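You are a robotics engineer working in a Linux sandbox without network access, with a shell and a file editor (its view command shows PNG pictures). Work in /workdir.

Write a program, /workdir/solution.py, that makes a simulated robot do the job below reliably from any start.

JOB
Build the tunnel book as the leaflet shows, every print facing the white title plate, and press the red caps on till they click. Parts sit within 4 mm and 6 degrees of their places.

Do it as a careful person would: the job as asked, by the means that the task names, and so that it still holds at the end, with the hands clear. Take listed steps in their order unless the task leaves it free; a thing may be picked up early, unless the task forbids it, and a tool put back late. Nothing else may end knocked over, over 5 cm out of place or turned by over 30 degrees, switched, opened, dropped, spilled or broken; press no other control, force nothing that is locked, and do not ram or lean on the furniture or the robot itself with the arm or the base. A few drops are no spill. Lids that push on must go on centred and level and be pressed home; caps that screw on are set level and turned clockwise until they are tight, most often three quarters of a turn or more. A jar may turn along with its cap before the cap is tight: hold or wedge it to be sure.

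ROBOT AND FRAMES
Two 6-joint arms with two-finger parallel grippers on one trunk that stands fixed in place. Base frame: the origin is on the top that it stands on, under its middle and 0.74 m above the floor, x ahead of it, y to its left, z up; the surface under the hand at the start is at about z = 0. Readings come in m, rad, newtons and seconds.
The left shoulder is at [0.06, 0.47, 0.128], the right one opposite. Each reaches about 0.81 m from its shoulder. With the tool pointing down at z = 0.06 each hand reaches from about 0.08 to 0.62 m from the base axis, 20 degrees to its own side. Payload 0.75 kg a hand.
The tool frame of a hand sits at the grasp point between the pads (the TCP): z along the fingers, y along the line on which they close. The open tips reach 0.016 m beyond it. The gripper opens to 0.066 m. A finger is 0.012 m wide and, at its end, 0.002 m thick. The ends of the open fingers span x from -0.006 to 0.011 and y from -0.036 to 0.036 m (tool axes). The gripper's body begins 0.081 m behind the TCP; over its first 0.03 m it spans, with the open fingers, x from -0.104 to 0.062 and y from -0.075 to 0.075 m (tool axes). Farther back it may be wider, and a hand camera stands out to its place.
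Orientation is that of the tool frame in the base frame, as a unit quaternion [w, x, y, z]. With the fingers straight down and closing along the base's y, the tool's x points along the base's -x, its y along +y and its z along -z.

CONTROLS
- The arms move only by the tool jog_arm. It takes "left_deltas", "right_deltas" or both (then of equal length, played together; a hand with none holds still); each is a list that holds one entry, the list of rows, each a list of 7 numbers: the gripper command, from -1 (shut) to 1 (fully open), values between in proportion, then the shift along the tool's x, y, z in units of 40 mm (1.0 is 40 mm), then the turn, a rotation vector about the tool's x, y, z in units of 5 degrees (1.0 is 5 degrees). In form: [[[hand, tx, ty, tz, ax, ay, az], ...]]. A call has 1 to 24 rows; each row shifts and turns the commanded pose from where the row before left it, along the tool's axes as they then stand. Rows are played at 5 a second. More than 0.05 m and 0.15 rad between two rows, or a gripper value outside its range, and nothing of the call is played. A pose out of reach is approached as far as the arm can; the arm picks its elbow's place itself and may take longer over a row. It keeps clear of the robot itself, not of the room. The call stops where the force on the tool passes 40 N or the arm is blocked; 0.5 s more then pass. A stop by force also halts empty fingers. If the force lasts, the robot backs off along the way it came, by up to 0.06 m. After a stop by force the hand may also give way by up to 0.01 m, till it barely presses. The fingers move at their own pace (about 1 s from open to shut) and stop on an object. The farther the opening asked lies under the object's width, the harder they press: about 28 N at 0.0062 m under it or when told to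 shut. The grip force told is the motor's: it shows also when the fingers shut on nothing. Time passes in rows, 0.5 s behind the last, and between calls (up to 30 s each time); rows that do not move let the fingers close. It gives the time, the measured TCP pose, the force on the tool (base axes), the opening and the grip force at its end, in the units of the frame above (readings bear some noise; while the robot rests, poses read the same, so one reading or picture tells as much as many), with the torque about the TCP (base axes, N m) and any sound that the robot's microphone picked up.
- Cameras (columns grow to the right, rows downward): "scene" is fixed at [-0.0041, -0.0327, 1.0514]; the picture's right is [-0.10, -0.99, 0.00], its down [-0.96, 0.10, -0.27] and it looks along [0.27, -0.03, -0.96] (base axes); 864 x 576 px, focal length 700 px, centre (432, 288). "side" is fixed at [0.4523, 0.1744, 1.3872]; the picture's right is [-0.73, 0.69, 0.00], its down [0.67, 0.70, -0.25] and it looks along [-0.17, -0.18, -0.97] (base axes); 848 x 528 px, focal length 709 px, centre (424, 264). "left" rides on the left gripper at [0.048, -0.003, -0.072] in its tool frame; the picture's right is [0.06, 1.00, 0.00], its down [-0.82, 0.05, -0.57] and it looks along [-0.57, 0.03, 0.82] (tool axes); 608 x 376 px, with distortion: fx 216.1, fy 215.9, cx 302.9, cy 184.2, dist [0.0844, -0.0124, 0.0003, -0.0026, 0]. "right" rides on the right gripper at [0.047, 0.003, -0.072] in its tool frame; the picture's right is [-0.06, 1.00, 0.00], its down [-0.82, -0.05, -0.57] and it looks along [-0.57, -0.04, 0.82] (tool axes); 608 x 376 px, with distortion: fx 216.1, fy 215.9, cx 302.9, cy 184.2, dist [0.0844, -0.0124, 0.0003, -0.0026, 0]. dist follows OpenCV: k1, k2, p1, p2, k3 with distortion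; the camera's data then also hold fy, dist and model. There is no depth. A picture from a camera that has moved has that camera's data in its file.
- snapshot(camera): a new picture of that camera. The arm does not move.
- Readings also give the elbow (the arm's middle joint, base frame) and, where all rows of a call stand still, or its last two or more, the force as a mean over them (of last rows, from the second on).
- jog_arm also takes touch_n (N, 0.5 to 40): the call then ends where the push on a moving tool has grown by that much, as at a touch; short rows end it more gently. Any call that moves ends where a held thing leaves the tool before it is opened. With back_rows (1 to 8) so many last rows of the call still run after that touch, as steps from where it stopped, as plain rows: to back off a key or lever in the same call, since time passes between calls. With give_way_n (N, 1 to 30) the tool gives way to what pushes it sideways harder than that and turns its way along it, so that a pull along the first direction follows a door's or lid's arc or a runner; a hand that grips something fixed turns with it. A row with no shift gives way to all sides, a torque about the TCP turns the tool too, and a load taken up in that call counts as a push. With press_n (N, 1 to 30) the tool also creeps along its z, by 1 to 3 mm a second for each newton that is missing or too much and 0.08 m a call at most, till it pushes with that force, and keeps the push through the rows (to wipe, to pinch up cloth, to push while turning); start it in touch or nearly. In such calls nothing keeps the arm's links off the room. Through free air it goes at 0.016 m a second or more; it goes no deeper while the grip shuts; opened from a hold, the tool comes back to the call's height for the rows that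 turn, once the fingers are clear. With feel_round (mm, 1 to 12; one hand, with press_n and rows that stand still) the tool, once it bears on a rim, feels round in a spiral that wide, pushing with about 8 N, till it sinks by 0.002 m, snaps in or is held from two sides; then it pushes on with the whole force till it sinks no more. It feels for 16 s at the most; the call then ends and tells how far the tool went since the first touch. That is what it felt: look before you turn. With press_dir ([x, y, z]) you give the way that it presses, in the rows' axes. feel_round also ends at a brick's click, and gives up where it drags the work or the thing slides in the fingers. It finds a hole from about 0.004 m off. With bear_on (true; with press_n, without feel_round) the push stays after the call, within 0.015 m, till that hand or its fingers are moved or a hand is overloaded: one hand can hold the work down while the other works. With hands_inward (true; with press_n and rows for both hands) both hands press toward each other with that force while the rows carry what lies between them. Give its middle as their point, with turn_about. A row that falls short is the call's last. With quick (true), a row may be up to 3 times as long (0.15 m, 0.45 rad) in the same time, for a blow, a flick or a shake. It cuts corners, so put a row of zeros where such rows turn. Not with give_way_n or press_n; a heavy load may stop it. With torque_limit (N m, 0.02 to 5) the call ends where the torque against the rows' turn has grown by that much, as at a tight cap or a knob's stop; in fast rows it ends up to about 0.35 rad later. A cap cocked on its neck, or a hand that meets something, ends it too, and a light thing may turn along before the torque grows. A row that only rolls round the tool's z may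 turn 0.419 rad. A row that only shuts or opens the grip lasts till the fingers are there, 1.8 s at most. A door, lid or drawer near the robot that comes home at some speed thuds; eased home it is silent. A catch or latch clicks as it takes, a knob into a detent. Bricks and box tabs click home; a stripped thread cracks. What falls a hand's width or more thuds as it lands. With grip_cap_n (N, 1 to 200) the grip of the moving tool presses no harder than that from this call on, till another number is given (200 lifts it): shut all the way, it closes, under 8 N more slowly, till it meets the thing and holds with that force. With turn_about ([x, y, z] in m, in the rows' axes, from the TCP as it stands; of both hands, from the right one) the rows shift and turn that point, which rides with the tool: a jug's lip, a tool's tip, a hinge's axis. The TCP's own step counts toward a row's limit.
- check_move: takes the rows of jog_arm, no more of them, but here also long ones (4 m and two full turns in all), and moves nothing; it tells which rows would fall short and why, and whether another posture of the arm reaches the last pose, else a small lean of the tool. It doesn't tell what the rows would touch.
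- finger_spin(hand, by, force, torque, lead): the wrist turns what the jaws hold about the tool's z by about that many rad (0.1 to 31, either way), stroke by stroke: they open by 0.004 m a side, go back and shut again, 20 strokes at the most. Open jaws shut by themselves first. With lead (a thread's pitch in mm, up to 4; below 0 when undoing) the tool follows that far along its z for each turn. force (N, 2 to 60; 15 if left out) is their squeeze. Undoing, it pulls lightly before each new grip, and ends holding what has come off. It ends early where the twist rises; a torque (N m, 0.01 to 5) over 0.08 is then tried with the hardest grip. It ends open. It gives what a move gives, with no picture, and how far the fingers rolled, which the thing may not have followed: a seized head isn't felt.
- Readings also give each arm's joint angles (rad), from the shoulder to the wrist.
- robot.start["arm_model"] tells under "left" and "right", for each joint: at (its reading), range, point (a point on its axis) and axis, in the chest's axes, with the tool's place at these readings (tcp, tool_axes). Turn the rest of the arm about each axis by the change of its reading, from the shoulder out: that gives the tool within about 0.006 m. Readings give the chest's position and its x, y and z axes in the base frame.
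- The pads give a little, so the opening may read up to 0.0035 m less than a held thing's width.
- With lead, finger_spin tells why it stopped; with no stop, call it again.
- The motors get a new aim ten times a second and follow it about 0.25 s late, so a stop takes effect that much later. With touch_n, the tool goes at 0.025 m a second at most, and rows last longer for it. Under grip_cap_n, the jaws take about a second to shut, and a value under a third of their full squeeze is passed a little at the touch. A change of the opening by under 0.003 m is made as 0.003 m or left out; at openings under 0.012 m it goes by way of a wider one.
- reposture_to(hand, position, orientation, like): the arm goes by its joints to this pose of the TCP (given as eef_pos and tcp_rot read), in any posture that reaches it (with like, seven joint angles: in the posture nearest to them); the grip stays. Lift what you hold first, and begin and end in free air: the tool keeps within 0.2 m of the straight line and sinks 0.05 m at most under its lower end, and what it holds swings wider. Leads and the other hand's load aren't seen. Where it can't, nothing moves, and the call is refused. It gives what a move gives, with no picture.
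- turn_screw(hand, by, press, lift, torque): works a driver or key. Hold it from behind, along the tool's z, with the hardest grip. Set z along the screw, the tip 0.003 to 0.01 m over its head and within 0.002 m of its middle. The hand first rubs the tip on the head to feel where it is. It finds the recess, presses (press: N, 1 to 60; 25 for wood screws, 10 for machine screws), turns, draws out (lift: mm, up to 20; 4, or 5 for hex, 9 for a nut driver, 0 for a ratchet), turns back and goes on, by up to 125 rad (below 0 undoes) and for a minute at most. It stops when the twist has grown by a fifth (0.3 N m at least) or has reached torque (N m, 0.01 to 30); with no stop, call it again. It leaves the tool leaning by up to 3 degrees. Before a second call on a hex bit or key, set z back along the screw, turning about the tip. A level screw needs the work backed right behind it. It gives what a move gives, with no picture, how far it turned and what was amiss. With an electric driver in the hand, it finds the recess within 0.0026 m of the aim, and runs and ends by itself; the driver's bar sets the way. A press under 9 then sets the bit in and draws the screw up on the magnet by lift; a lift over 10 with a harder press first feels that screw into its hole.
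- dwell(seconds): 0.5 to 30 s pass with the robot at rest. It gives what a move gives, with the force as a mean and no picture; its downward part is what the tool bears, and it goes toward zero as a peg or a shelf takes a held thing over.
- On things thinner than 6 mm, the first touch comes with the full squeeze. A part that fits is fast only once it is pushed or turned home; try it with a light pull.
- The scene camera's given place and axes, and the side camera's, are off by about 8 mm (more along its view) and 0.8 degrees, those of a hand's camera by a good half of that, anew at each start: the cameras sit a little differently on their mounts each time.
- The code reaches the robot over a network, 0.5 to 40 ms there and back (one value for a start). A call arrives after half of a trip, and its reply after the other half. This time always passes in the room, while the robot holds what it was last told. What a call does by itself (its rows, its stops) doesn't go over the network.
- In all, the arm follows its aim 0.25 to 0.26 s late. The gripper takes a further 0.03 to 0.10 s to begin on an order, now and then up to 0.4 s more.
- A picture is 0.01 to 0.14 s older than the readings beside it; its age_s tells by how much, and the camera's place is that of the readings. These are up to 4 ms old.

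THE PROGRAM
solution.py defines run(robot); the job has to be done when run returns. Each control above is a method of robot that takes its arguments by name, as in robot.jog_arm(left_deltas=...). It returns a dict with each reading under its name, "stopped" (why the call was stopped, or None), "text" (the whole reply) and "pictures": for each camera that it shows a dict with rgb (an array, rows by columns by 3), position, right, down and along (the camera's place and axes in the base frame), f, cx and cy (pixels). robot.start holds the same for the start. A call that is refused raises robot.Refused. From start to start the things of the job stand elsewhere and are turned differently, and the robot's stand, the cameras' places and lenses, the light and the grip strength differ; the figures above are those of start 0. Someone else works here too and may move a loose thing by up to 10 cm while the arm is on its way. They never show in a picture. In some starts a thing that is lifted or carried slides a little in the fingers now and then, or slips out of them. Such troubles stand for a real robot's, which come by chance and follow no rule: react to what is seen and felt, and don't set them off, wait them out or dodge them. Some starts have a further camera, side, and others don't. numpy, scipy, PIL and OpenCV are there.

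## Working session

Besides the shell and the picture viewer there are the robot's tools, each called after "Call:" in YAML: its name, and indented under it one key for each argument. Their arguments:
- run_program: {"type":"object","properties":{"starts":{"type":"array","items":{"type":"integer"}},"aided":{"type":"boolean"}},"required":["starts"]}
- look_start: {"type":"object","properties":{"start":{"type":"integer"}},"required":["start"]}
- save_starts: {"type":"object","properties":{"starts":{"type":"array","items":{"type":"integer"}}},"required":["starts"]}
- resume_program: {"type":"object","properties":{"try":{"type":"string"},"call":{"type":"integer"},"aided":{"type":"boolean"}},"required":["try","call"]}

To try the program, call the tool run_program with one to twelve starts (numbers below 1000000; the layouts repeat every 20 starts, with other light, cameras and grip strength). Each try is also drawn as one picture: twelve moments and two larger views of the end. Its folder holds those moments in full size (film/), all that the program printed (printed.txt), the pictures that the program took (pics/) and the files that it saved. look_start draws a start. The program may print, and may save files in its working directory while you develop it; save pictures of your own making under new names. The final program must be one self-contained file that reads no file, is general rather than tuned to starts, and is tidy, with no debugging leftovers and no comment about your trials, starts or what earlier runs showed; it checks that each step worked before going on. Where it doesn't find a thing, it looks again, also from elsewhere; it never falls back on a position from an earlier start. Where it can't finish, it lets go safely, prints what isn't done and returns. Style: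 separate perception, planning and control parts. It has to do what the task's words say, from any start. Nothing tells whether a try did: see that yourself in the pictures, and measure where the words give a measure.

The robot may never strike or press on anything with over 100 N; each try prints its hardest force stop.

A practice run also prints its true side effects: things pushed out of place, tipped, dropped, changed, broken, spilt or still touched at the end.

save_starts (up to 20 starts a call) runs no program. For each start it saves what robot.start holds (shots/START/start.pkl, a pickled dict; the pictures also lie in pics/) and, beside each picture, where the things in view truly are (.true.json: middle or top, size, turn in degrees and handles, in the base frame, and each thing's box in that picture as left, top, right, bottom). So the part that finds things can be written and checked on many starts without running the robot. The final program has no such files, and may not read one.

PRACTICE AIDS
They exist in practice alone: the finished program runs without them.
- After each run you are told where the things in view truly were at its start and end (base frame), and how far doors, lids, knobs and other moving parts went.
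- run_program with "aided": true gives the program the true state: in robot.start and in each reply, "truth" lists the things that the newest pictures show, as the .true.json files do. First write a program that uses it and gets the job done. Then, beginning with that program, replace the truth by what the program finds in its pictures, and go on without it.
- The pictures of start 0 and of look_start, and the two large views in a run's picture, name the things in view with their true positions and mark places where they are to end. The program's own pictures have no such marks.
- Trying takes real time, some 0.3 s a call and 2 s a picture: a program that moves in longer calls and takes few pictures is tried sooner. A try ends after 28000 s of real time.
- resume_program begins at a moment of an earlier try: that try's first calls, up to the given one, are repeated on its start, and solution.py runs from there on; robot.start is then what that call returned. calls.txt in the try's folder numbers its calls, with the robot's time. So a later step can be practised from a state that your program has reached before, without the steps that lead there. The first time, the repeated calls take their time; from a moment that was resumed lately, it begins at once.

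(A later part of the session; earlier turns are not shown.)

```bash
cd /workdir && sed -n 1,420p src/f_job.py
```

```text
# ======================================================================================
# The job
# ======================================================================================

class Workshop:
    """Both arms in the room: getting about, calibrating and finding things."""

    CALIBRATION_TOUR = [((0.0, 0.03, 0.2), 90, 35), ((0.06, 0.06, 0.18), 70, 40), ((-0.05, 0.0, 0.18), 100, 45),
                        ((-0.03, 0.1, 0.19), 120, 15), ((-0.03, 0.08, 0.17), 170, 5), ((-0.01, 0.09, 0.17), 200, 10),
                        ((0.0, 0.1, 0.17), 230, 10), ((0.03, 0.2, 0.2), 100, 35), ((-0.04, 0.15, 0.2), 60, 50)]
    SURVEYS = [[(-0.03, -0.45), (-0.03, -0.30), (-0.03, -0.14)], [(0.12, -0.36), (0.12, -0.16), (-0.14, -0.10)],
               [(0.10, 0.22), (-0.12, 0.26)], [(0.16, -0.42), (-0.14, -0.34)]]
    COUNTS = {"pillar": 4, "rail": 2, "cap": 4}

    def __init__(self, robot):
        self.left, self.right = Arm(robot, "left"), Arm(robot, "right")
        self.world = World([self.left, self.right])

    def sided(self, arm, place, azimuth=90, lean=35):
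        """A tool pose that is given for the left arm, mirrored for the right one."""
        sign = 1 if arm is self.left else -1
        return Pose(np.multiply(place, (1, sign, 1)), leaning(-sign * azimuth, lean))

    def way(self, arm, goal):
        q = arm.calibration.solve(goal)
        room = Room(arm.calibration, arm.shape(), self.world.around(arm))
        return room.path(arm.q, q) if q is not None and room.clearance(q) > 0.001 else None

    def go(self, arm, goal):
        """Move to a pose by a free way; the other arm makes room if it has to."""
        path = self.way(arm, goal)
        if not path and self.park(self.world.other(arm)):
            path = self.way(arm, goal)
        dbg('  go', arm.side, goal.p * 1e3, path and len(path))
        arm.follow(path)

    def park(self, arm):
        """Take an arm out of the other's way; tells whether it had to move."""
        home = self.sided(arm, (-0.03, 0.33, 0.24), 90, 20)
        away = np.linalg.norm(arm.tool.p - home.p) > 0.02
        if away:
            arm.follow(self.way(arm, home))
        return away

    def openings(self):
        """The base's empty slots and holes."""
        return self.world.empty("card", SLOT_X), self.world.empty("pillar", HOLES)

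    def screens(self, arm, *without):
        """What may hide things from an arm's camera."""
        loads = [moved(each.tool @ each.held, box_between(*BLOCKS[each.load.kind]))
                 for each in self.world.arms if each.load and each.load not in without]
        return self.world.around(arm, *without) + loads

    def locate(self, arm, view=None):
        """Take a picture and improve the arm's calibration by the fixtures in it; gives the view, or None."""
        view, calibration = view or arm.look(), arm.calibration
        view.pose = calibration.camera(arm.q)
        doubt, boxes = calibration.camera_doubt(arm.q), self.screens(arm)
        slots, holes = self.openings()
        blur = np.sqrt(np.trace(doubt[:3, :3])) / 0.25 * view.focal[0]
        reaches = [reach for reach in (10, 7, 5, 3, 2) if reach < 3 + 4 * blur]
        fit_camera(view, lambda eye: fixture_outline(eye, (), holes), boxes, np.linalg.inv(doubt), reaches)
        fit = fit_camera(view, lambda eye: fixture_outline(eye, slots, holes), boxes, trust(0.005, 0.03), (2, 1.5, 1.5))
        dbg('  locate', arm.side, fit.agreeing, fit.tried, calibration.camera(arm.q).step_to(fit.pose) * 1e3)
        keep(view)
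        if fit.agreeing < max(50, 0.55 * fit.tried):
            return None
        calibration.add(arm.q, fit)
        return view

    def spread_arms(self):
        for arm in self.world.arms:
            arm.synchronise()
            arm.slide(Pose(self.sided(arm, (0.27, 0.33, 0.25)).p, arm.tool.R))

    def calibrate(self, arm):
        """Find the kit from above, then tour round it to learn the arm's errors."""
        for place in ((0.32, 0.06, 0.25), (0.29, 0.11, 0.28), (0.34, 0.12, 0.24)):
            arm.calibration.restart(Pose())
            arm.follow(joint_line(arm.q, arm.calibration.solve(self.sided(arm, place, 100, 35))))
            view = arm.look()
            kit = search_kit(view)
            for each in (arm, self.world.other(arm)):
                if not each.calibration.sightings:
                    each.calibration.restart(kit)
            if self.locate(arm, view):
                break
        else:
            raise Trouble("the kit wasn't found")
        for stop in self.CALIBRATION_TOUR:
            tool = self.sided(arm, *stop)
            if ease(arm, tool, OPEN, self.world.around(arm), 0) > 0.3 and abs(arm.calibration.solve(tool)[5] - arm.q[5]) < 2.8:
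                self.go(arm, tool)
                self.locate(arm)
        if len(arm.calibration.sightings) < 5:
            raise Trouble(f"the {arm.side} arm couldn't be calibrated")
        self.park(arm)

    def name_cards(self):
        """Tell the cards in the rack by the colours of their prints."""
        readings = []
        for place, azimuth, lean in (((-0.12, 0.23, 0.19), 180, 0), ((-0.14, 0.25, 0.21), 170, 5), ((-0.13, 0.2, 0.18), 190, 0)):
            self.go(self.left, Pose(place, leaning(azimuth, lean)))
            view = self.left.look()
            readings.append(read_prints(self.locate(self.left, view) or view, self.screens(self.left)))
            dbg('prints', readings[-1][0], readings[-1][1])
            if readings[-1][1] < 0.25:
                break
        slots, _ = min(readings, key=lambda reading: reading[1])
        for name, slot in zip(PRINTS, slots):
            self.world.of_kind("card", False)[slot].name = name

    def missing(self, kind):
        return self.COUNTS[kind] - sum(part.kind == kind for part in self.world.parts)

    def find_loose_parts(self):
        """Look over board and table until all pillars, rails and caps are known."""
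        views = []
        for survey in self.SURVEYS:
            if not any(map(self.missing, self.COUNTS)):
                return
            for x, y in survey:
                arm = self.left if y > 0 else self.right
                tool = self.sided(arm, (x, abs(y), 0.25))
                if ease(arm, tool, OPEN, self.world.standing(arm), 0) > 0:
                    arm.set_opening(OPEN)
                    self.go(arm, tool)
                    view = arm.look()
                    if not self.locate(arm, view):
                        view.pose = arm.calibration.camera(arm.q)
                    views.append((view, self.screens(arm)))
            for kind in filter(self.missing, self.COUNTS):
                traces = self.traces(kind, views)
                for _ in range(self.missing(kind) + 1):
                    rough = self.missing(kind) and traces.find()
                    if rough:
                        self.inspect(traces, rough)
        if any(map(self.missing, self.COUNTS)):
            raise Trouble(f"a {next(filter(self.missing, self.COUNTS))} wasn't found")

    def traces(self, kind, views=()):
        return Traces(kind, [part.pose for part in self.world.parts if part.kind == kind], views)

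    def inspect(self, traces, rough):
        """Look closely at a place where a loose part seems to be, and take note of it if it's there."""
        part, eyes = Part(traces.kind, rough), []
        yaw = np.degrees(np.arctan2(rough.R[1, 0], rough.R[0, 0]))
        azimuths = yaw + np.array([90, -90, 60, -60, 120, -120]) if part.kind == "rail" else range(0, 360, 30)
        self.world.parts.insert(0, part)
        for arm in sorted(self.world.arms * 2, key=lambda arm: np.linalg.norm(arm.tool.p - rough.p)):
            tools = viewpoints(arm, part, azimuths, self.world.standing(arm, part))
            tool = next((tool for tool in tools if all(np.linalg.norm(tool.p - eye) > 0.04 for eye in eyes)), None)
            if not tool or len(eyes) == 2:
                continue
            eyes.append(tool.p)
            arm.set_opening(OPEN)
            self.go(arm, tool)
            view, boxes = arm.look(), self.screens(arm, part)
            traces.add(view, boxes)
            for guess in (part.pose, traces.refine(part.pose)[1])[len(traces.maps) > 1:]:
                fit = see_rail(view, guess, boxes) if part.kind == "rail" else see_round_part(view, part.kind, guess, boxes)
                dbg('inspect', part.kind, guess.p * 1e3, '->', fit.pose.p * 1e3, fit.pose.R[:, 2], fit.agreeing, fit.tried)
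                keep(view, part=fit.pose, kind=part.kind)
                if convincing(fit, 0.75 - 0.07 * len(eyes)) and not traces.knows(fit.pose):
                    part.pose = fit.pose
                    traces.account_for(fit.pose)
                    return
        self.world.parts.remove(part)
        traces.strike_out(rough)


class Handler(Workshop):
    """Takes parts, sees how they sit in the hand, and moves the loose ones to where they can be fitted from."""

    RISE = 0.04

    def __init__(self, robot):
        super().__init__(robot)
        self.errand = None

    def grip(self, arm, part, grasp):
        """Look for a part at its place, and shut the fingers on it."""
        arm.set_opening(OPENINGS[part.kind])
        self.go(arm, (part.pose @ grasp).shifted(RISES[part.kind] * upward(part.pose @ grasp)))
        if part.kind != "card":
            view = arm.look()
            fit = see_again(view, part.kind, part.pose, self.screens(arm, part))
            dbg('  before', part.name, fit.agreeing, fit.tried, part.pose.step_to(fit.pose) * 1e3)
            keep(view, part=fit.pose, kind=part.kind)
            if convincing(fit):
                part.pose = fit.pose
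            elif not convincing(fit, 0.45):
                self.world.parts.remove(part)
                raise Trouble(f"a {part.kind} isn't where it was")
        tool, tip = part.pose @ grasp, [Z * TIP]
        above = tool.shifted(0.6 * self.RISE * upward(tool))
        arm.slide(above)
        arm.settle(above, tip, 0.0015)
        arm.slide(tool, 0.008, False)
        arm.settle(tool, tip, 0.001, 3)
        if arm.tool.p[2] > tool.p[2] + 0.003:
            arm.slide(tool.shifted(self.RISE * Z), free=False)
            raise Trouble(f"the fingers met something at a {part.kind}")
        arm.set_opening(0)
        dbg('  gripped', arm.opening * 1e3)
        if not arm.holds(part.kind):
            arm.set_opening(OPENINGS[part.kind])
            arm.slide(tool.shifted(self.RISE * Z), free=False)
            raise Trouble(f"a {part.kind} wasn't gripped")
        arm.load, arm.work, arm.held = part, part, squared(arm.tool.inverse() @ part.pose)

    def take(self, arm, part, grasp):
        """Grip a part and lift it clear."""
        self.grip(arm, part, grasp)
        arm.slide(arm.tool.shifted(0.024 * Z), 0.008, False)
        arm.slide((part.pose @ grasp).shifted(self.RISE * Z))
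        arm.check_load()

    def leave(self, arm, pose, opening=None):
        """Let go of the load, which then rests at a pose, and rise from it."""
        part, tool = arm.load, arm.tool
        arm.check_load()
        arm.load, part.pose = None, pose
        arm.set_opening(opening or OPENINGS[part.kind])
        arm.slide(tool.shifted(RISES[part.kind] * Z), 0.012, False)

    def weigh(self, arm, views=None, ground=None):
        """See how the load sits in the hand; gives its pose."""
        arm.check_load()
        views = views or [arm.look()]
        fit = see_in_hand(views, arm.tool, arm.load.kind, arm.held, self.world.standing(arm), ground)
        dbg('  in hand', fit.agreeing, fit.tried, (arm.tool @ arm.held).step_to(fit.pose) * 1e3, 'at', fit.pose.p * 1e3)
        keep(views[-1], part=fit.pose, kind=arm.load.kind, tool=arm.tool)
        if convincing(fit, 0.7 if ground else 0.5):
            arm.held = arm.tool.inverse() @ fit.pose
        return arm.tool @ arm.held

    def fetch(self, transfer):
        self.park(self.world.other(transfer.arm))
        self.errand, transfer.part.pose = transfer, transfer.source
        try:
            self.take(transfer.arm, transfer.part, transfer.grasp)
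        except Trouble:
            self.world.setbacks.append((transfer.arm, transfer.source @ transfer.grasp))
            raise

    def put_down(self, arm, *preferred):
        """Put the load down, at a preferred place if the hand can get there, and see how it has come to rest."""
        part = arm.load
        self.weigh(arm)
        place = part.kind in self.COUNTS and Mover(self.world, part).deposit(arm, preferred) or part.pose
        self.go(arm, place.shifted(self.RISE * Z) @ arm.held.inverse())
        self.weigh(arm)
        arm.slide(place.shifted(0.008 * Z) @ arm.held.inverse(), 0.012)
        arm.settle(place.shifted(0.008 * Z) @ arm.held.inverse(), [arm.held.p], 0.0015)
        arm.guide([place.shifted(0.004 * Z), place])
        self.leave(arm, place)
        view = arm.look()
        fit = see_again(view, part.kind, place, self.screens(arm, part))
        dbg('  put', part.name, fit.agreeing, fit.tried, place.step_to(fit.pose) * 1e3)
        keep(view, part=fit.pose, kind=part.kind)
        if convincing(fit, 0.8) and place.R[2, 2] > 0.999:
            part.pose = fit.pose
        elif part.kind in self.COUNTS:
            self.world.parts.remove(part)
            self.inspect(self.traces(part.kind), place)

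    def shift(self, transfer):
        """Move a loose part to another place; tells whether there was one to move."""
        if transfer:
            dbg('shift', transfer.arm.side, transfer.part.kind, transfer.source.p * 1e3, transfer.place.p * 1e3, transfer.place.R[:, 2], transfer.ease)
            self.fetch(transfer)
            self.put_down(transfer.arm, transfer.place)
        return bool(transfer)

    def draw_out(self, mover):
        """Draw a part that can't be gripped where it lies a little way off, with a fingertip; tells whether it could be reached."""
        pull, part = mover.pull(), mover.part
        if pull:
            arm, tool, way = pull
            dbg('pull', arm.side, part.kind, tool.p * 1e3, way * 1e3)
            arm.set_opening(NEARLY_SHUT)
            self.go(arm, tool.shifted(0.025 * Z))
            arm.slide(tool.shifted(0.008 * Z), 0.008)
            arm.settle(tool.shifted(0.008 * Z), [Z * TIP], 0.0015)
            for goal in (tool.shifted(-0.003 * Z), tool.shifted(way - 0.003 * Z), tool.shifted(way + 0.025 * Z)):
                arm.slide(goal, 0.004, False)
            self.world.parts.remove(part)
            self.inspect(self.traces(part.kind), part.pose.shifted(0.7 * way))
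        return bool(pull)

    def seats(self, kind):
        """The free seats for pillars, rails or caps, the left ones first."""
        if kind == "rail":
            seats = [Pose((0, y, RAIL_Z)) for _, y in HOLES[::2]]
        else:
            seats = [Pose((*hole, CAP_Z if kind == "cap" else SEAT_Z)) for hole in HOLES]
        taken = [part.pose.p for part in self.world.of_kind(kind, True)]
        return [seat for seat in seats if all(np.linalg.norm(seat.p - p) > 0.02 for p in taken)]

    def allot(self, kind, extra=()):
        """Share the loose parts out among the free seats: for each seat its part's mover, and the transfer if there is one."""
        self.find_loose_parts()
        movers, seats = [Mover(self.world, part) for part in self.world.of_kind(kind, False)], self.seats(kind)
        if kind == "pillar":
            movers, seats = movers[:1], seats[:1]
        table = [[mover.direct(mover.part.pose, seat, extra) for mover in movers] for seat in seats]
        eases = np.array([[min(transfer.ease, Mover.GOOD) if transfer else -1 for transfer in row] for row in table])
        dbg('allot', kind, eases.ravel() * 100)
        return [(seats[i], movers[j], table[i][j]) for i, j in zip(*linear_sum_assignment(-eases))]

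    def improve(self, mover, seat, transfer):
        """Bring a loose part to a better place for its seat; tells whether anything could be done."""
        return self.shift(mover.relay(seat)) or not transfer and self.draw_out(mover)

    def lay_out(self):
        """Put those parts on the table in front that couldn't be fitted from where they lie once the book stands."""
        for kind in ("rail", "cap"):
            for _ in range(self.COUNTS[kind] + 4):
                if not any(self.improve(mover, seat, transfer) for seat, mover, transfer in self.allot(kind, [FINISHED_BOOK])
                           if not transfer or transfer.ease < 0.5):
                    break

    def bring(self, kind):
        """Get hold of the next pillar, rail or cap; gives the arm and the pose in which the part is to sit."""
        for _ in range(5):
            if any(arm.load for arm in self.world.arms):
                return self.errand.arm, self.errand.place
            seat, mover, transfer = self.allot(kind)[0]
            if transfer:
                self.fetch(transfer)
            elif not self.improve(mover, seat, transfer):
                break
        raise Trouble(f"no {kind} can be brought to its seat")

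    def recover(self, afresh):
        """Put the hands in order after a trouble. A part on its way to its seat is kept, unless it's to be taken afresh."""
        for arm in self.world.arms:
            part = arm.load
            if part and not arm.holds(part.kind):
                dbg('LOST', part.name, arm.opening)
                arm.load = None
                self.world.parts.remove(part)
            elif part and (part.built or part.snapped):
                part.built = True
                self.leave(arm, arm.tool @ arm.held)
            elif part and part.kind != "card" and (afresh or part.kind == "cap" or self.errand.place.p[2] < SEAT_Z):
                self.world.setbacks.append((arm, self.errand.place @ self.errand.grasp))
                self.put_down(arm)


class Builder(Handler):
    """Builds the book, step by step."""

    CARD_GRASP = Pose((0, 0.032, 0.101), leaning(-90, 37))
    CARD_WATCH = Pose((-0.14, -0.12, 0.09), leaning(220, -15))
    ATTEMPTS = 8

    def __init__(self, robot):
        super().__init__(robot)
        self.finished = 0

    def steps(self):
        steps = [("spreading the arms", self.spread_arms),
                 ("calibrating the left arm", partial(self.calibrate, self.left)),
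                 ("reading the cards", self.name_cards),
                 ("parking", partial(self.park, self.left)),
                 ("calibrating the right arm", partial(self.calibrate, self.right)),
                 ("finding rails and caps", self.find_loose_parts),
                 ("laying out rails and caps", self.lay_out)]
        steps += [(f"the {name} card", partial(self.insert_card, name, x)) for name, x in zip(PRINTS, SLOT_X)]
        for kind, count, fit in (("pillar", 4, self.insert_pillar), ("rail", 2, self.fit_rail), ("cap", 4, self.fit_cap)):
            steps += [(f"{kind} {k}", partial(self.fit_up_to, kind, k, fit)) for k in range(1, count + 1)]
        return steps + [("clearing the hands", self.clear_hands)]

    def build(self):
        steps = self.steps()
        for label, step in steps[self.finished:STOP]:
            trouble = self.attempt(step, label)
            if trouble:
                print(f"Stopped: {trouble}. Not done: " + ", ".join(label for label, _ in steps[self.finished:]))
                self.attempt(self.clear_hands)
                return
            self.finished += 1
            checkpoint(self.finished, self)

    def attempt(self, step, label=''):
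        """Try a step until it works; gives the last trouble if it doesn't."""
        self.world.setbacks = []
        for count in range(self.ATTEMPTS):
            try:
                dbg('STEP', self.finished, label, count)
                self.recover(afresh=count % 3 == 0)
                step()
                return None
            except Trouble as trouble:
                dbg('TROUBLE', trouble)
                checkpoint(f't{ncall()}', self)
                last = trouble
        return last

    def fit_up_to(self, kind, count, fit):
        if len(self.world.of_kind(kind, True)) < count:
            fit()
        self.press_caps()

    def clear_hands(self):
        for arm in self.world.arms:
            if arm.load:
                self.put_down(arm)
        for arm in self.world.arms:
            self.park(arm)

    def confirm(self, arm, part, observer=None):
        """See that the part which an arm has let go sits in its seat; if it doesn't, take it again or seek it anew."""
        view, boxes = (observer or arm).look(), self.screens(observer or arm, part)
        if part.kind in SOLIDS:
```

```bash
cd /workdir && sed -n 421,900p src/f_job.py
```

```text
            fit = see_again(view, part.kind, part.pose, boxes)
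        else:
            fit = see_standing(view, part.pose, OUTLINES[part.kind], boxes)
        dbg('  confirm', part.name, fit.agreeing, fit.tried, part.pose.step_to(fit.pose) * 1e3, part.snapped)
        keep(view, part=fit.pose, kind=part.kind)
        part.built = part.snapped or convincing(fit, 0.5) and (np.abs(part.pose.inverse()(fit.pose.p)) < (0.008, 0.0045, 0.004)).all()
        if convincing(fit) and (part.kind == "cap" or not part.built):
            part.pose = fit.pose
        if not part.built:
            if part.kind == "cap":
                self.world.parts.remove(part)
            else:
                self.take(arm, part, arm.held.inverse())
            raise Trouble(f"a {part.kind} doesn't sit in its seat")

    def back_out(self, arm, trouble):
        arm.slide(arm.tool.shifted(0.025 * Z), 0.007, False)
        raise Trouble(trouble)

    # ---------------------------------------------------------------- cards and pillars

    def sight(self, arm, observer):
        """See the card in the hand and the base below it with both cameras; gives the base's pose as the arm has to take it."""
        views = [each.look() for each in (arm, observer)]
        base, seen = (see_base(view, *self.openings(), self.screens(each)) for view, each in zip(views, (arm, observer)))
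        dbg('  base', Pose().step_to(base) * 1e3, Pose().step_to(seen) * 1e3)
        views[1].pose = base @ seen.inverse() @ views[1].pose
        arm.blank_fingers(views[1])
        self.weigh(arm, views)
        return base

    def insert_card(self, name, x):
        arm, observer = self.left, self.right
        card = next((part for part in self.world.parts if part.name == name), None)
        if not card:
            raise Trouble(f"the {name} card has slipped out of the hand")
        if np.linalg.norm(observer.tool.p - self.CARD_WATCH.p) > 0.01:
            observer.set_opening(OPEN)
            self.go(observer, self.CARD_WATCH)
        if not arm.load:
            self.take(arm, card, self.CARD_GRASP)
        self.leave(arm, self.lower_card(arm, observer, x))
        self.confirm(arm, card, observer)

    def lower_card(self, arm, observer, x, error=np.zeros(3)):
        """A low corner taps its way into the slot and is drawn to its end; then the card is levelled and lowered."""
        slot, foot = Pose(X * x), np.array([Y, -Y]) * CARD_HALF[1]

        def at(short, depth, tilt, aside=0):
            corner = np.array([aside, 1000 * SLOT_HALF[1] - short, 1000 * BASE_Z - depth]) / 1000 + error
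            return slot @ Pose(corner, turn(-X * np.radians(tilt))) @ Pose(foot[1])

        def corners_in_slot():
            return 1000 * ((slot.inverse() @ arm.tool @ arm.held)(foot) - BASE_Z * Z)

        def note(label):
            dbg('  ' + label, (corners_in_slot() - np.array([Y, -Y]) * 55.6).ravel())

        self.go(arm, at(5, -20, 9.5, 3.5) @ arm.held.inverse())
        slot = self.sight(arm, observer) @ slot
        for reach in (3.5, 6):
            arm.slide(at(5, -12, 9.5, reach) @ arm.held.inverse(), 0.006)
            arm.settle(at(5, -12, 9.5, reach) @ arm.held.inverse(), arm.held(foot), (0.001, 0.0015, 0.003))
            if arm.tap(arm.held(foot[0]), slot(BASE_Z * Z)[2], -X * reach / 500):
                break
        else:
            raise Trouble("a card didn't find its slot")
        note('peck')
        (aside, along, low), (_, _, high) = corners_in_slot() - 1000 * error
        short, tilt = 1000 * SLOT_HALF[1] - along, np.degrees((high - low) / (2000 * CARD_HALF[1]))
        arm.guide([at(short, depth, tilt, aside) for depth in (6, 7, 8)])
        note('deeper')
        if corners_in_slot()[0, 2] > -5.6:
            self.back_out(arm, "a card didn't find its slot")
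        arm.guide([at(*stage, aside) for stage in np.linspace((short, 8, tilt), (-2, 10, tilt), 7)[1:]])
        note('dragged')
        arm.guide([at(*stage, aside) for stage in np.linspace((-2, 10, tilt), (-2.7, 12, 1), 7)[1:]] + [at(-0.5, 12.5, 0, aside)])
        note('level')
        self.sight(arm, observer)
        note('seen')
        if corners_in_slot()[:, 2].max() > -3.5:
            self.back_out(arm, "a card didn't enter its slot")
        arm.guide([at(0.6, depth, 0) for depth in (13.5, 14.5, 15.5)])
        arm.work_in(at(0.6, 15.5, 0) @ arm.held.inverse(), (0.001, 0.0015, 0.002))
        note('down')
        return slot.shifted(SEAT_Z * Z)

    def insert_pillar(self):
        """The tilted foot is dragged until its rim drops into the hole; then the pillar is set upright and lowered."""
        arm, place = self.bring("pillar")
        pillar, hole = arm.load, np.r_[place.p[:2], BASE_Z]
        way = drag_direction(arm, place, np.radians(12), self.world.around(arm))
        inward = 0.0007 * unit((arm.shoulder - hole) * (1, 1, 0))

        def at(beyond, depth, tilt):
            rim = hole + inward * (tilt > 0) + way * (PILLAR_RADIUS + beyond / 1000) - Z * depth / 1000
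            return Pose(rim, turn(np.cross(Z, way) * np.radians(tilt))) @ Pose(-PILLAR_RADIUS * way, place.R)

        def depth():
            return BASE_Z - (arm.tool @ arm.held).p[2]

        self.sound(arm, Pose(hole + 0.008 * np.sign(hole[1]) * Y, place.R))
        arm.slide(at(-2, -11, 12) @ arm.held.inverse(), 0.012)
        hole = see_hole(arm.look(), hole, self.screens(arm))
        arm.slide(at(-3, -2.5, 12) @ arm.held.inverse(), 0.004)
        arm.settle(at(-3, -2.5, 12) @ arm.held.inverse(), [arm.held.p], (0.001, 0.001, 0.002))
        arm.guide([at(-3, down, 12) for down in (0, 2, 3.5)])
        arm.swing(arm.held.p, 0.008 * way)
        dbg('  dragged', way, ((arm.tool @ arm.held).p - hole) * 1e3)
        arm.guide([at(*stage) for stage in ((4, 5.5, 10), (3.5, 7, 7), (2.5, 8.5, 4), (1.5, 10, 2), (0.5, 11, 0))])
        dbg('  upright', ((arm.tool @ arm.held).p - hole) * 1e3)
        if depth() > 0.0035:
            arm.guide([at(0, down, 0) for down in np.linspace(min(15, 1000 * depth()), 17.5, 4)[1:]])
            dbg('  lowered', ((arm.tool @ arm.held).p - hole) * 1e3)
        if depth() < 0.011:
            arm.guide([at(0, down, 0) for down in np.linspace(1000 * depth(), -10, 5)[1:]])
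            raise Trouble("a pillar didn't enter its hole")
        self.leave(arm, at(0, 1000 * (BASE_Z - SEAT_Z), 0), 0.026)
        self.confirm(arm, pillar)

    def sound(self, arm, stand):
        """Stand the load on the base for a moment, to see exactly where its foot is in the hand."""
        self.go(arm, stand.shifted(0.025 * Z) @ arm.held.inverse())
        self.weigh(arm)
        arm.slide(stand.shifted(0.012 * Z) @ arm.held.inverse(), 0.006)
        arm.settle(stand.shifted(0.012 * Z) @ arm.held.inverse(), [arm.held.p], (0.0015, 0.0015, 0.003))
        if arm.touch_down(arm.held.p, stand.p[2]):
            self.weigh(arm, ground=stand.p[2])
        arm.slide(arm.tool.shifted(0.012 * Z), 0.006, False)

    # ---------------------------------------------------------------- rails and caps

    def sight_pin(self, arm, near, axes, offset):
        """Hover so that the pin near a place shows beside the load, at an offset in its axes; gives the pin's tip."""
        pillar = min(self.world.of_kind("pillar", True), key=lambda pillar: np.linalg.norm((pillar.pose.p - near)[:2]))
        for choice in hovers(arm, pillar.pose(Z * PIN_TOP), axes, offset):
            path = next(filter(None, (self.way(arm, hover @ arm.held.inverse()) for hover in choice)), None)
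            if not path:
                continue
            arm.follow(path)
            view = arm.look()
            view.blank_out([self.weigh(arm, [view])(SOLIDS[arm.load.kind])], 2)
            boxes = self.screens(arm, pillar, arm.load, *self.world.of_kind("rail", True))
            fit = see_pin(view, pillar.pose, pillar_outline if arm.load.kind == "rail" else pin_outline, boxes)
            dbg('  pin', fit.agreeing, fit.tried, (fit.pose(Z * PIN_TOP) - pillar.pose(Z * PIN_TOP)) * 1e3, fit.pose(Z * PIN_TOP) * 1e3)
            keep(view, part=fit.pose, kind='pillar')
            if convincing(fit, 0.6 if arm.load.kind == "rail" else 0.38):
                pillar.pose = fit.pose
                break
        else:
            if not self.world.setbacks:
                raise Trouble("a pin wasn't seen")
        return pillar.pose(Z * PIN_TOP)

    def fit_rail(self):
        """The rail is lowered level over both pins of its side."""
        arm, place = self.bring("rail")
        rail, holes = arm.load, np.array([-X, X]) * RAIL_HOLE_X
        offset = (0.02, 0.032 * np.sign(place.R[1, 1] * place.p[1]), -0.03)
        pins = np.array([self.sight_pin(arm, hole, place.R, offset) for hole in place(holes)])
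        along = unit((pins[1] - pins[0]) * (1, 1, 0))
        seat = Pose((*pins.mean(0)[:2], RAIL_Z), np.c_[along, np.cross(Z, along), Z])
        self.go(arm, seat.shifted(0.035 * Z) @ arm.held.inverse())
        arm.slide(seat.shifted(0.022 * Z) @ arm.held.inverse(), 0.008)
        arm.settle(seat.shifted(0.022 * Z) @ arm.held.inverse(), arm.held(holes), (0.0008, 0.0008, 0.002))
        for heights, highest in (((0.0195, 0.017, 0.015, 0.013, 0.011), 0.015), ((0.006, 0.003, 0.001), 0.012)):
            arm.guide([seat.shifted(height * Z) for height in heights])
            ends = self.weigh(arm)(holes)
            dbg('  ends', (ends - seat(holes)).ravel() * 1e3)
            if ends[:, 2].max() > RAIL_Z + highest:
                self.back_out(arm, "a rail didn't go over its pins")
        self.leave(arm, seat)
        self.confirm(arm, rail)

    def fit_cap(self):
        """The cap is set over the tip of its pin."""
        arm, place = self.bring("cap")
        self.sound(arm, place.shifted(-0.024 * np.sign(place.p[0]) * X))
        cap, pin = arm.load, self.sight_pin(arm, place.p, place.R, (0.025, 0, -0.022))
        seat = Pose((*pin[:2], CAP_Z), place.R)
        arm.slide(seat.shifted(0.022 * Z) @ arm.held.inverse(), 0.012)
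        arm.slide(seat.shifted(0.012 * Z) @ arm.held.inverse(), 0.01)
        arm.settle(seat.shifted(0.012 * Z) @ arm.held.inverse(), [arm.held.p], (0.0006, 0.0006, 0.002), 8)
        arm.guide([seat.shifted(height * Z) for height in (0.0095, 0.0075, 0.0055, 0.004, 0.0025)])
        dbg('  cap at', ((arm.tool @ arm.held).p - seat.p) * 1e3, cap.snapped)
        if (arm.tool @ arm.held).p[2] > CAP_Z + 0.005 and not cap.snapped:
            self.back_out(arm, "a cap didn't go over its pin")
        cap.built = True
        self.leave(arm, seat)
        self.confirm(arm, cap)

    def press_caps(self):
        """Each cap is pressed home with the fingertips; one that snapped while it was held may have been lifted again."""
        for cap in self.world.of_kind("cap", True):
            if cap.snapped and cap.pressed:
                continue
            arm = self.world.nearest_arm(cap.pose.p)
            bearers = [cap] + self.world.of_kind("pillar", True)
            _, tool = fingertip(arm, np.r_[cap.pose(Z * CAP_WALL)[:2], CAP_Z + CAP_HEIGHT + 0.002], self.world.standing(arm, *bearers))
            self.go(arm, tool.shifted(0.025 * Z))
            arm.set_opening(NEARLY_SHUT)
            arm.slide(tool.shifted(0.005 * Z), 0.008)
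            arm.settle(tool.shifted(0.005 * Z), [Z * TIP], (0.0008, 0.0008, 0.002))
            arm.slide(tool, 0.002, False)
            arm.press(cap)
            arm.slide(tool.shifted(0.025 * Z), 0.008, False)
            arm.set_opening(OPENINGS["cap"])
            self.confirm(arm, cap)
            if not cap.snapped:
                raise Trouble("a cap didn't click")


def run(robot):
    builder = restore() if RESUME else Builder(robot)
    builder.build()
```

```bash
cd /workdir && cat src/e_control.py; cat src/a_head.py
```

```text
# ======================================================================================
# Control: one arm, steered by its joints through the friction of its motors
# ======================================================================================

class Trouble(Exception):
    """A step didn't go as it should."""


class Arm:
    """Moves one arm to true poses in the kit frame, works its gripper and takes its pictures."""

    ROW_SHIFT, ROW_TURN, MAX_ROWS = 0.04, np.radians(5), 24
    STIFFNESS = np.array([120.0, 125.0, 190.0, 12.0, 25.0, 15.0])
    PAD_GIVE = 0.0013

    def __init__(self, robot, side):
        self.robot, self.side = robot, side
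        self.chain = Chain(robot.start, side)
        self.load = self.held = self.work = None
        self.read(robot.start)
        picture = robot.start["pictures"].get(side) or robot.snapshot(camera=side)["pictures"][side]
        axes = np.array([picture["right"], picture["down"], picture["along"]]).T
        mount = self.chain.pose(self.q).inverse() @ Pose(picture["position"], nearest_rotation(axes))
        self.calibration = Calibration(self.chain, mount)
        self.aim = self.q.copy()
        self.offset = np.zeros(6)
        self.grip = 1.0

    def read(self, reply):
        """Take in the readings; the tool's place sharpens the rounded joint angles."""
        q = np.array(reply[self.side + "_joint angles"])[Chain.USED]
        tool, jacobian = self.chain.jacobian(q)
        rows = jacobian[:3]
        miss = np.array(reply[self.side + "_eef_pos"]) - tool.p
        self.q = q + rows.T @ np.linalg.solve(rows @ rows.T + 0.03 * np.eye(3), miss)
        self.opening = reply[self.side + "_opening"]
        self.force = np.array(reply[self.side + "_ft_force"])
        for sound in re.findall("snap|click|pop", "".join(re.findall("heard: .*", reply["text"]))) if self.work else ():
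            self.work.snapped = sound != "pop"

    @property
    def tool(self):
        return self.calibration.tool(self.q)

    @property
    def shoulder(self):
        return self.calibration.kit().inverse()(self.chain.points[0])

    def shape(self):
        """Points on the hand and on what it carries, in the tool's frame."""
        points = hand_points(self.opening)
        return np.r_[points, self.held(self.load.points())] if self.load else points

    def holds(self, kind):
        return max(0.0005, WIDTHS[kind] - 0.0038) < self.opening < WIDTHS[kind] + 0.002

    def check_load(self):
        if not self.holds(self.load.kind):
            raise Trouble(f"a {self.load.kind} slipped out")

    def leverage(self, q):
        """The lever (m) with which the weights of wrist and hand bear on the shoulder."""
        tool, points, axes = self.chain.frames(q)
        return np.cross(points[4] + tool((0, 0, -0.11)) - 2 * points[1], -Z) @ axes[1]

    def droop(self, q):
        """How far the joints come to rest from their aims, friction aside."""
        return self.offset + 1e-3 * np.array([0, 31 * self.leverage(q) - 5.5, 7, -2, 0, 0])

    def friction(self, q):
        """How far the joints trail their aims."""
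        return 1e-3 * np.array([2.6, 5.5 + 15 * self.leverage(q), 8.2, 2.6, 4.1, 3.0])

    def synchronise(self):
        """Give the motors a known aim that holds the arm where it stands."""
        like = np.zeros(7)
        like[Chain.USED] = self.aim = self.q - self.droop(self.q)
        here = self.chain.pose(self.aim)
        x, y, z, w = Rotation.from_matrix(here.R).as_quat()
        try:
            self.read(self.robot.reposture_to(hand=self.side, position=here.p.tolist(), orientation=[w, x, y, z],
                                              like=like.tolist()))
        except self.robot.Refused as refusal:
            dbg('refused', refusal)
            return

    def play(self, aims):
        """Send the motors through these joint aims, one row each."""
        rows, last = [], self.chain.pose(self.aim)
        for aim in aims:
            step = last.step_to(self.chain.pose(aim))
            pieces = int(max(np.linalg.norm(step[:3]) / 0.048, np.linalg.norm(step[3:]) / 0.145)) + 1
            for _ in range(pieces):
                shift, twist = step[:3] @ last.R / pieces, step[3:] @ last.R / pieces
                rows.append([self.grip, *(shift / self.ROW_SHIFT).tolist(), *(twist / self.ROW_TURN).tolist()])
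                last = last.nudged(step / pieces)
        for first in range(0, len(rows), self.MAX_ROWS):
            reply = self.robot.jog_arm(**{self.side + "_deltas": [rows[first:first + self.MAX_ROWS]]})
            self.read(reply)
            if reply["stopped"] or "out of reach" in reply["text"]:
                self.synchronise()
                raise Trouble(f"the {self.side} arm stopped: {reply['stopped'] or 'out of reach'}")
        self.aim = np.array(aims[-1])

    def follow(self, path, free=True):
        """Drive the joints along a path, leading each by its friction. In free air, learn from the miss."""
        if not path or any(q is None for q in path):
            raise Trouble(f"the {self.side} arm has no way there")
        aims, reached, heading = [], self.q.copy(), np.zeros(6)
        for q in path:
            moving = np.abs(q - reached) > 1e-3
            heading[moving] = np.sign(q - reached)[moving]
            reached[moving] = q[moving]
            aims.append(q - self.droop(q) + heading * self.friction(q))
        self.play(aims + aims[-1:] * (len(path) > 1))
        if free:
            self.offset += 0.5 * np.clip(self.q - path[-1], -0.015, 0.015)

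    def slide(self, goal, pace=0.025, free=True):
        self.follow(tool_line(self.calibration, self.q, goal, pace), free)

    def guide(self, poses):
        """Lead the held part through these poses, in touch with the work."""
        self.follow([self.calibration.solve(pose @ self.held.inverse(), self.q) for pose in poses], False)

    def settle(self, goal, points, tolerance, tries=6):
        """Bring these points of the tool to where they are at the goal, within a tolerance along each axis."""
        for count in range(tries):
            if (np.abs(self.tool(points) - goal(points)) < tolerance).all():
                break
            self.follow([self.calibration.solve(goal, self.q)])
        dbg('    settled', count, ((self.tool(points) - goal(points)) * 1e3).ravel())

    def work_in(self, goal, tolerance):
        """Settle the tool against a resistance, and then take back the extra push that this needed."""
        offset = self.offset.copy()
        self.settle(goal, [np.zeros(3)], tolerance, 3)
        self.offset = offset
        self.follow([self.calibration.solve(goal, self.q)], False)

    def turn_for(self, joint, point, shift):
        """The turn of a single joint that moves a point of the tool along a shift by its length."""
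        nudge = np.eye(6)[joint] * 1e-3
        return nudge * (shift @ shift) / (shift @ (self.calibration.tool(self.q + nudge)(point) - self.tool(point)))

    def swing(self, point, shift):
        """Drag a point of the tool sideways by the shoulder's turn alone, so that it keeps its height."""
        sweep = self.turn_for(0, point, shift)
        self.play([self.aim + sweep * share + np.sign(sweep) * self.friction(self.q) for share in (0.25, 0.5, 0.75, 1)])

    def start_down(self, point, sweep=0.0):
        """Take up the shoulder's friction for a way down and a sweep; gives its turn for a millimetre of the way down."""
        down = self.turn_for(1, point, -0.001 * Z)
        ways = np.sign(down + sweep)
        aim = np.where(ways, self.q - self.droop(self.q) + ways * self.friction(self.q), self.aim)
        self.play([aim + down * k for k in (2, 4, 6)])
        return down

    def touch_down(self, point, level):
        """Lower a point of the tool by the shoulder alone until it bears on a level; tells whether it does.

        A halt well above the level may be friction, so it has to last longer to count.
        """
        down, heights = self.start_down(point), [np.inf] * 5 + [self.tool(point)[2]]
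        while heights[-1] > level - 0.008 and len(heights) < 25:
            if heights[-3 if heights[-1] < level + 0.0015 else -6] - heights[-1] < 0.001:
                return True
            self.play([self.aim + 1.5 * down])
            heights.append(self.tool(point)[2])
            dbg('    down', self.tool(point) * 1e3)
        return False

    def tap(self, point, level, shift):
        """Tap a point of the tool on a surface, step by step along a shift, until it sinks in; tells whether it did.

        Only the shoulder's two joints move, so that the friction of the others doesn't scatter the taps.
        """
        sweep = self.turn_for(0, point, shift)
        down = self.start_down(point, sweep)
        low = self.aim + down * (1000 * (self.tool(point)[2] - level) + 5)
        high = low - 11 * down - 2 * np.sign(down) * self.friction(self.q)
        for share in np.arange(0, 1.01, 0.0008 / np.linalg.norm(shift)):
            self.play([aim + sweep * share for aim in (high, high, low - 6 * down, low - 3 * down, low)][2 * (share == 0):])
            dbg('    tap', self.tool(point) * 1e3)
            if self.tool(point)[2] < level - 0.0026:
                return True
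        self.play([high + sweep] * 2)
        return False

    def press(self, part):
        """Push the fingertips down on a part ever harder by the shoulder, with the other joints held, until it snaps home."""
        q, trim, least, self.work = self.q, np.zeros(6), 12.5 * part.snapped, part
        tool, jacobian = self.chain.jacobian(q)
        levers = -jacobian.T @ np.r_[Z, np.cross(tool.R[:, 2] * TIP, Z)]
        resting = q - self.droop(q) + np.clip(20 * levers, -1, 1) * self.friction(q)
        for force in np.arange(2.5, 33, 2.5):
            self.play([resting + levers * force / self.STIFFNESS + trim] * 2)
            dbg('  push', force, (self.tool.p - self.calibration.tool(q).p) * 1e3, self.force, part.snapped)
            part.pressed = part.snapped and force >= least
            if part.pressed or np.linalg.norm(self.force) > 35 or self.tool.p[2] < self.calibration.tool(q).p[2] - 0.008:
                break
            trim += 0.6 * (q - self.q) * (1, 0, 1, 1, 1, 1)
        self.play([self.aim + (self.q - self.droop(self.q) - self.aim) * share for share in (0.5, 1, 1)])

    def set_opening(self, width):
        grip = float(np.clip(2 * width / OPEN - 1, -1, 1))
        if grip != self.grip:
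            self.grip = grip
            self.play([self.aim])

    def look(self):
        picture = self.robot.snapshot(camera=self.side)["pictures"][self.side]
        view = View(picture, self.calibration.camera(self.q))
        self.blank_fingers(view)
        return view

    def blank_fingers(self, view):
        sections = self.tool(np.reshape(fingers(self.opening + self.PAD_GIVE * bool(self.load)), (2, -1, 10, 3)))
        view.blank_out([finger[k:k + 2].reshape(-1, 3) for finger in sections for k in range(11)], 2)
"""Builds the tunnel book: six cards, four pillars, two rails and four caps.

All work is done in the kit frame: its origin lies on the table under the middle of the
slotted base, x points from the title plate to the back, y to the left and z up. Each arm
calibrates its joints and its hand camera against the kit and is steered in that frame.

Parts: geometry, perception, planning, control, and the job itself.
"""
import re
from collections import namedtuple
from functools import partial

import cv2
import numpy as np
from scipy.optimize import linear_sum_assignment
from scipy.spatial.transform import Rotation

# ======================================================================================
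# Geometry: the kit's dimensions (m), rigid transforms and the arm's chain
# ======================================================================================

TABLE = ((-1.0, -1.0, -0.1), (1.0, 1.0, 0.0))
BOARD = ((-0.130, -0.380, 0.0), (0.190, 0.380, 0.018))
FENCE = ((-0.095, -0.093, 0.018), (0.095, 0.093, 0.0255))
BASE = ((-0.086, -0.084, 0.018), (0.086, 0.084, 0.042))
HOLDER = ((-0.100, -0.165, 0.018), (0.120, -0.135, 0.036))
RACK = ((-0.105, 0.166, 0.018), (0.125, 0.294, 0.034))
PLATE = ((-0.081, -0.030), (-0.065, 0.030))
FLOOR_Z, SEAT_Z, BASE_Z = BOARD[1][2], 0.024, BASE[1][2]
SLOT_X = 0.055 - 0.022 * np.arange(6)
SLOT_HALF, SLOT_CHAMFER = (0.002, 0.0556), 0.0014
HOLES = [(0.072, 0.068), (-0.072, 0.068), (0.072, -0.068), (-0.072, -0.068)]
HOLE_RADIUS = 0.00705
RACK_X, RACK_Y = -0.09 + 0.04 * np.arange(6), 0.230
HOLDER_X, HOLDER_Y = -0.08 + 0.06 * np.arange(4), -0.150

CARD_HALF, CARD_HEIGHT = (0.0015, 0.055), 0.105
PILLAR_RADIUS, PILLAR_HEIGHT, PIN_RADIUS, PIN_TIP_RADIUS, PIN_TOP = 0.007, 0.106, 0.003, 0.0018, 0.123
RAIL_HALF, RAIL_HEIGHT, RAIL_HOLE_X, RAIL_HOLE_RADIUS = (0.086, 0.0158), 0.009, 0.072, 0.0037
CAP_RADIUS, CAP_WALL, CAP_HEIGHT, CAP_BORE = 0.0089, 0.0112, 0.017, 0.0033
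RAIL_Z = SEAT_Z + PILLAR_HEIGHT
CAP_Z = RAIL_Z + RAIL_HEIGHT

# Each part's own frame has its origin under its middle, and its axes as they lie in the finished book.
BLOCKS = {"card": ((-CARD_HALF[0], -CARD_HALF[1], 0), (*CARD_HALF, CARD_HEIGHT)),
          "pillar": ((-PILLAR_RADIUS, -PILLAR_RADIUS, 0), (PILLAR_RADIUS, PILLAR_RADIUS, PIN_TOP)),
          "rail": ((-RAIL_HALF[0], -RAIL_HALF[1], 0), (*RAIL_HALF, RAIL_HEIGHT)),
          "cap": ((-CAP_RADIUS, -CAP_RADIUS, 0), (CAP_RADIUS, CAP_RADIUS, CAP_HEIGHT))}

# The cards in the leaflet's order, from the back slot to the title plate; colours are relative to the board's grey.
PRINTS = {"orange": (1.70, 0.94, 0.38), "purple": (0.70, 0.47, 0.84), "blue": (0.60, 0.73, 1.20),
          "teal": (0.45, 0.88, 0.80), "green": (0.65, 0.95, 0.50), "black": (0.45, 0.40, 0.34)}

X, Y, Z = np.eye(3)


def unit(v):
    v = np.asarray(v, float)
    return v / np.maximum(np.linalg.norm(v, axis=-1, keepdims=True), 1e-12)


def turn(vector):
    """Rotation matrix of a rotation vector."""
    return cv2.Rodrigues(np.asarray(vector, float))[0]


def turn_vector(matrix):
    sine = np.array([matrix[2, 1] - matrix[1, 2], matrix[0, 2] - matrix[2, 0], matrix[1, 0] - matrix[0, 1]]) / 2
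    cosine = (np.trace(matrix) - 1) / 2
    if cosine < -0.99:
        return Rotation.from_matrix(matrix).as_rotvec()
    return sine / np.sinc(np.arctan2(np.sqrt(sine @ sine), cosine) / np.pi)


def nearest_rotation(matrix):
    u, _, vt = np.linalg.svd(matrix)
    return u @ vt


class Pose:
    """A rigid transform."""

    def __init__(self, p=(0, 0, 0), R=np.eye(3)):
        self.p, self.R = np.array(p, float), np.array(R, float)

    def __matmul__(self, other):
        return Pose(self.p + self.R @ other.p, self.R @ other.R)

    def __call__(self, points):
        return np.asarray(points, float) @ self.R.T + self.p

    def inverse(self):
        return Pose(-self.R.T @ self.p, self.R.T)

    def shifted(self, shift):
        return Pose(self.p + shift, self.R)

    def nudged(self, step):
        """Shifted by step[:3] and turned about its own origin by step[3:], in outer axes."""
        return Pose(self.p + step[:3], turn(step[3:]) @ self.R)

    def step_to(self, other):
        return np.r_[other.p - self.p, turn_vector(other.R @ self.R.T)]


def leaning(azimuth, lean):
    """Tool axes with the fingers leaning towards an azimuth, the camera on that side (degrees)."""
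    return turn(Z * np.radians(azimuth)) @ turn(-Y * np.radians(lean)) @ np.diag([1.0, -1.0, -1.0])


def heading(azimuth):
    return np.array([np.cos(np.radians(azimuth)), np.sin(np.radians(azimuth)), 0.0])


def level_under(points):
    """The height of the table, the board or a fixture under points."""
    points = np.asarray(points, float)[..., :2]
    return np.max([high[2] * ((points > low[:2]) & (points < high[:2])).all(-1) for low, high in (BOARD, BASE, HOLDER, RACK)], 0)


class Chain:
    """The arm as its motors tell it, in the robot's base frame."""

    USED = [0, 1, 3, 4, 5, 6]

    def __init__(self, start, side):
        model = start["arm_model"][side]
        chest = Pose(start["chest position"], nearest_rotation(np.array(start["chest axes"]).T))
        self.zero = np.array(model["at"])[self.USED]
        self.low, self.high = np.array(model["range"])[self.USED].T
        self.points = chest(np.array(model["point"])[self.USED])
        self.axes = unit(np.array(model["axis"])[self.USED] @ chest.R.T)
        self.tool = chest @ Pose(model["tcp"], nearest_rotation(np.array(model["tool_axes"]).T))

    def frames(self, q):
        """The tool's pose, and a point and the axis of each joint."""
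        R, t = np.eye(3), np.zeros(3)
        points, axes = np.empty((6, 3)), np.empty((6, 3))
        for j in range(6):
            points[j], axes[j] = R @ self.points[j] + t, R @ self.axes[j]
            R = R @ turn(self.axes[j] * (q[j] - self.zero[j]))
            t = points[j] - R @ self.points[j]
        return Pose(t, R) @ self.tool, points, axes

    def pose(self, q):
        return self.frames(q)[0]

    def jacobian(self, q):
        tool, points, axes = self.frames(q)
        return tool, np.vstack([np.cross(axes, tool.p - points).T, axes.T])

    def usual_posture(self, target):
        """A first guess for a target: elbow up and wrist bent down."""
        q = np.array([self.zero[0], 0.2, 1.3, 0.0, 1.2, 0.0])
        now, wanted = (point - self.points[0] for point in (self.points[4], target((0, 0, -0.2))))
        q[0] += np.arctan2(np.cross(now, wanted) @ self.axes[0], now[:2] @ wanted[:2])
        roll = self.pose(q).R.T @ target.R
        q[5] = np.arctan2(roll[1, 0] - roll[0, 1], roll[0, 0] + roll[1, 1]) * np.sign(self.axes[5] @ self.tool.R[:, 2])
        return q

    def leeway(self, q):
        """How far a posture is from a straight wrist and from the ends of all joints but the roll."""
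        return min(np.minimum(q - self.low, self.high - q)[:5].min() - 0.04, q[4] - 0.15)

    def allows(self, q):
        """Whether a posture keeps away from the joints' ends, a straight wrist and a stretched elbow."""
        return self.leeway(q) > 0 and self.low[5] + 0.04 < q[5] < self.high[5] - 0.04 and q[2] > 0.3

    def solve(self, target, seed):
        """Joint angles near the seed that reach the target, or None."""
        q = np.array(seed, float)
        for _ in range(25):
            tool, jacobian = self.jacobian(q)
            miss = tool.step_to(target)
            if np.abs(miss).max() < 1e-6:
                q[5] = (q[5] + np.pi) % (2 * np.pi) - np.pi
                return q
            step = jacobian.T @ np.linalg.solve(jacobian @ jacobian.T + 1e-5 * np.eye(6), miss)
            q += step * min(1.0, 0.35 / np.abs(step).max())
        return None
```

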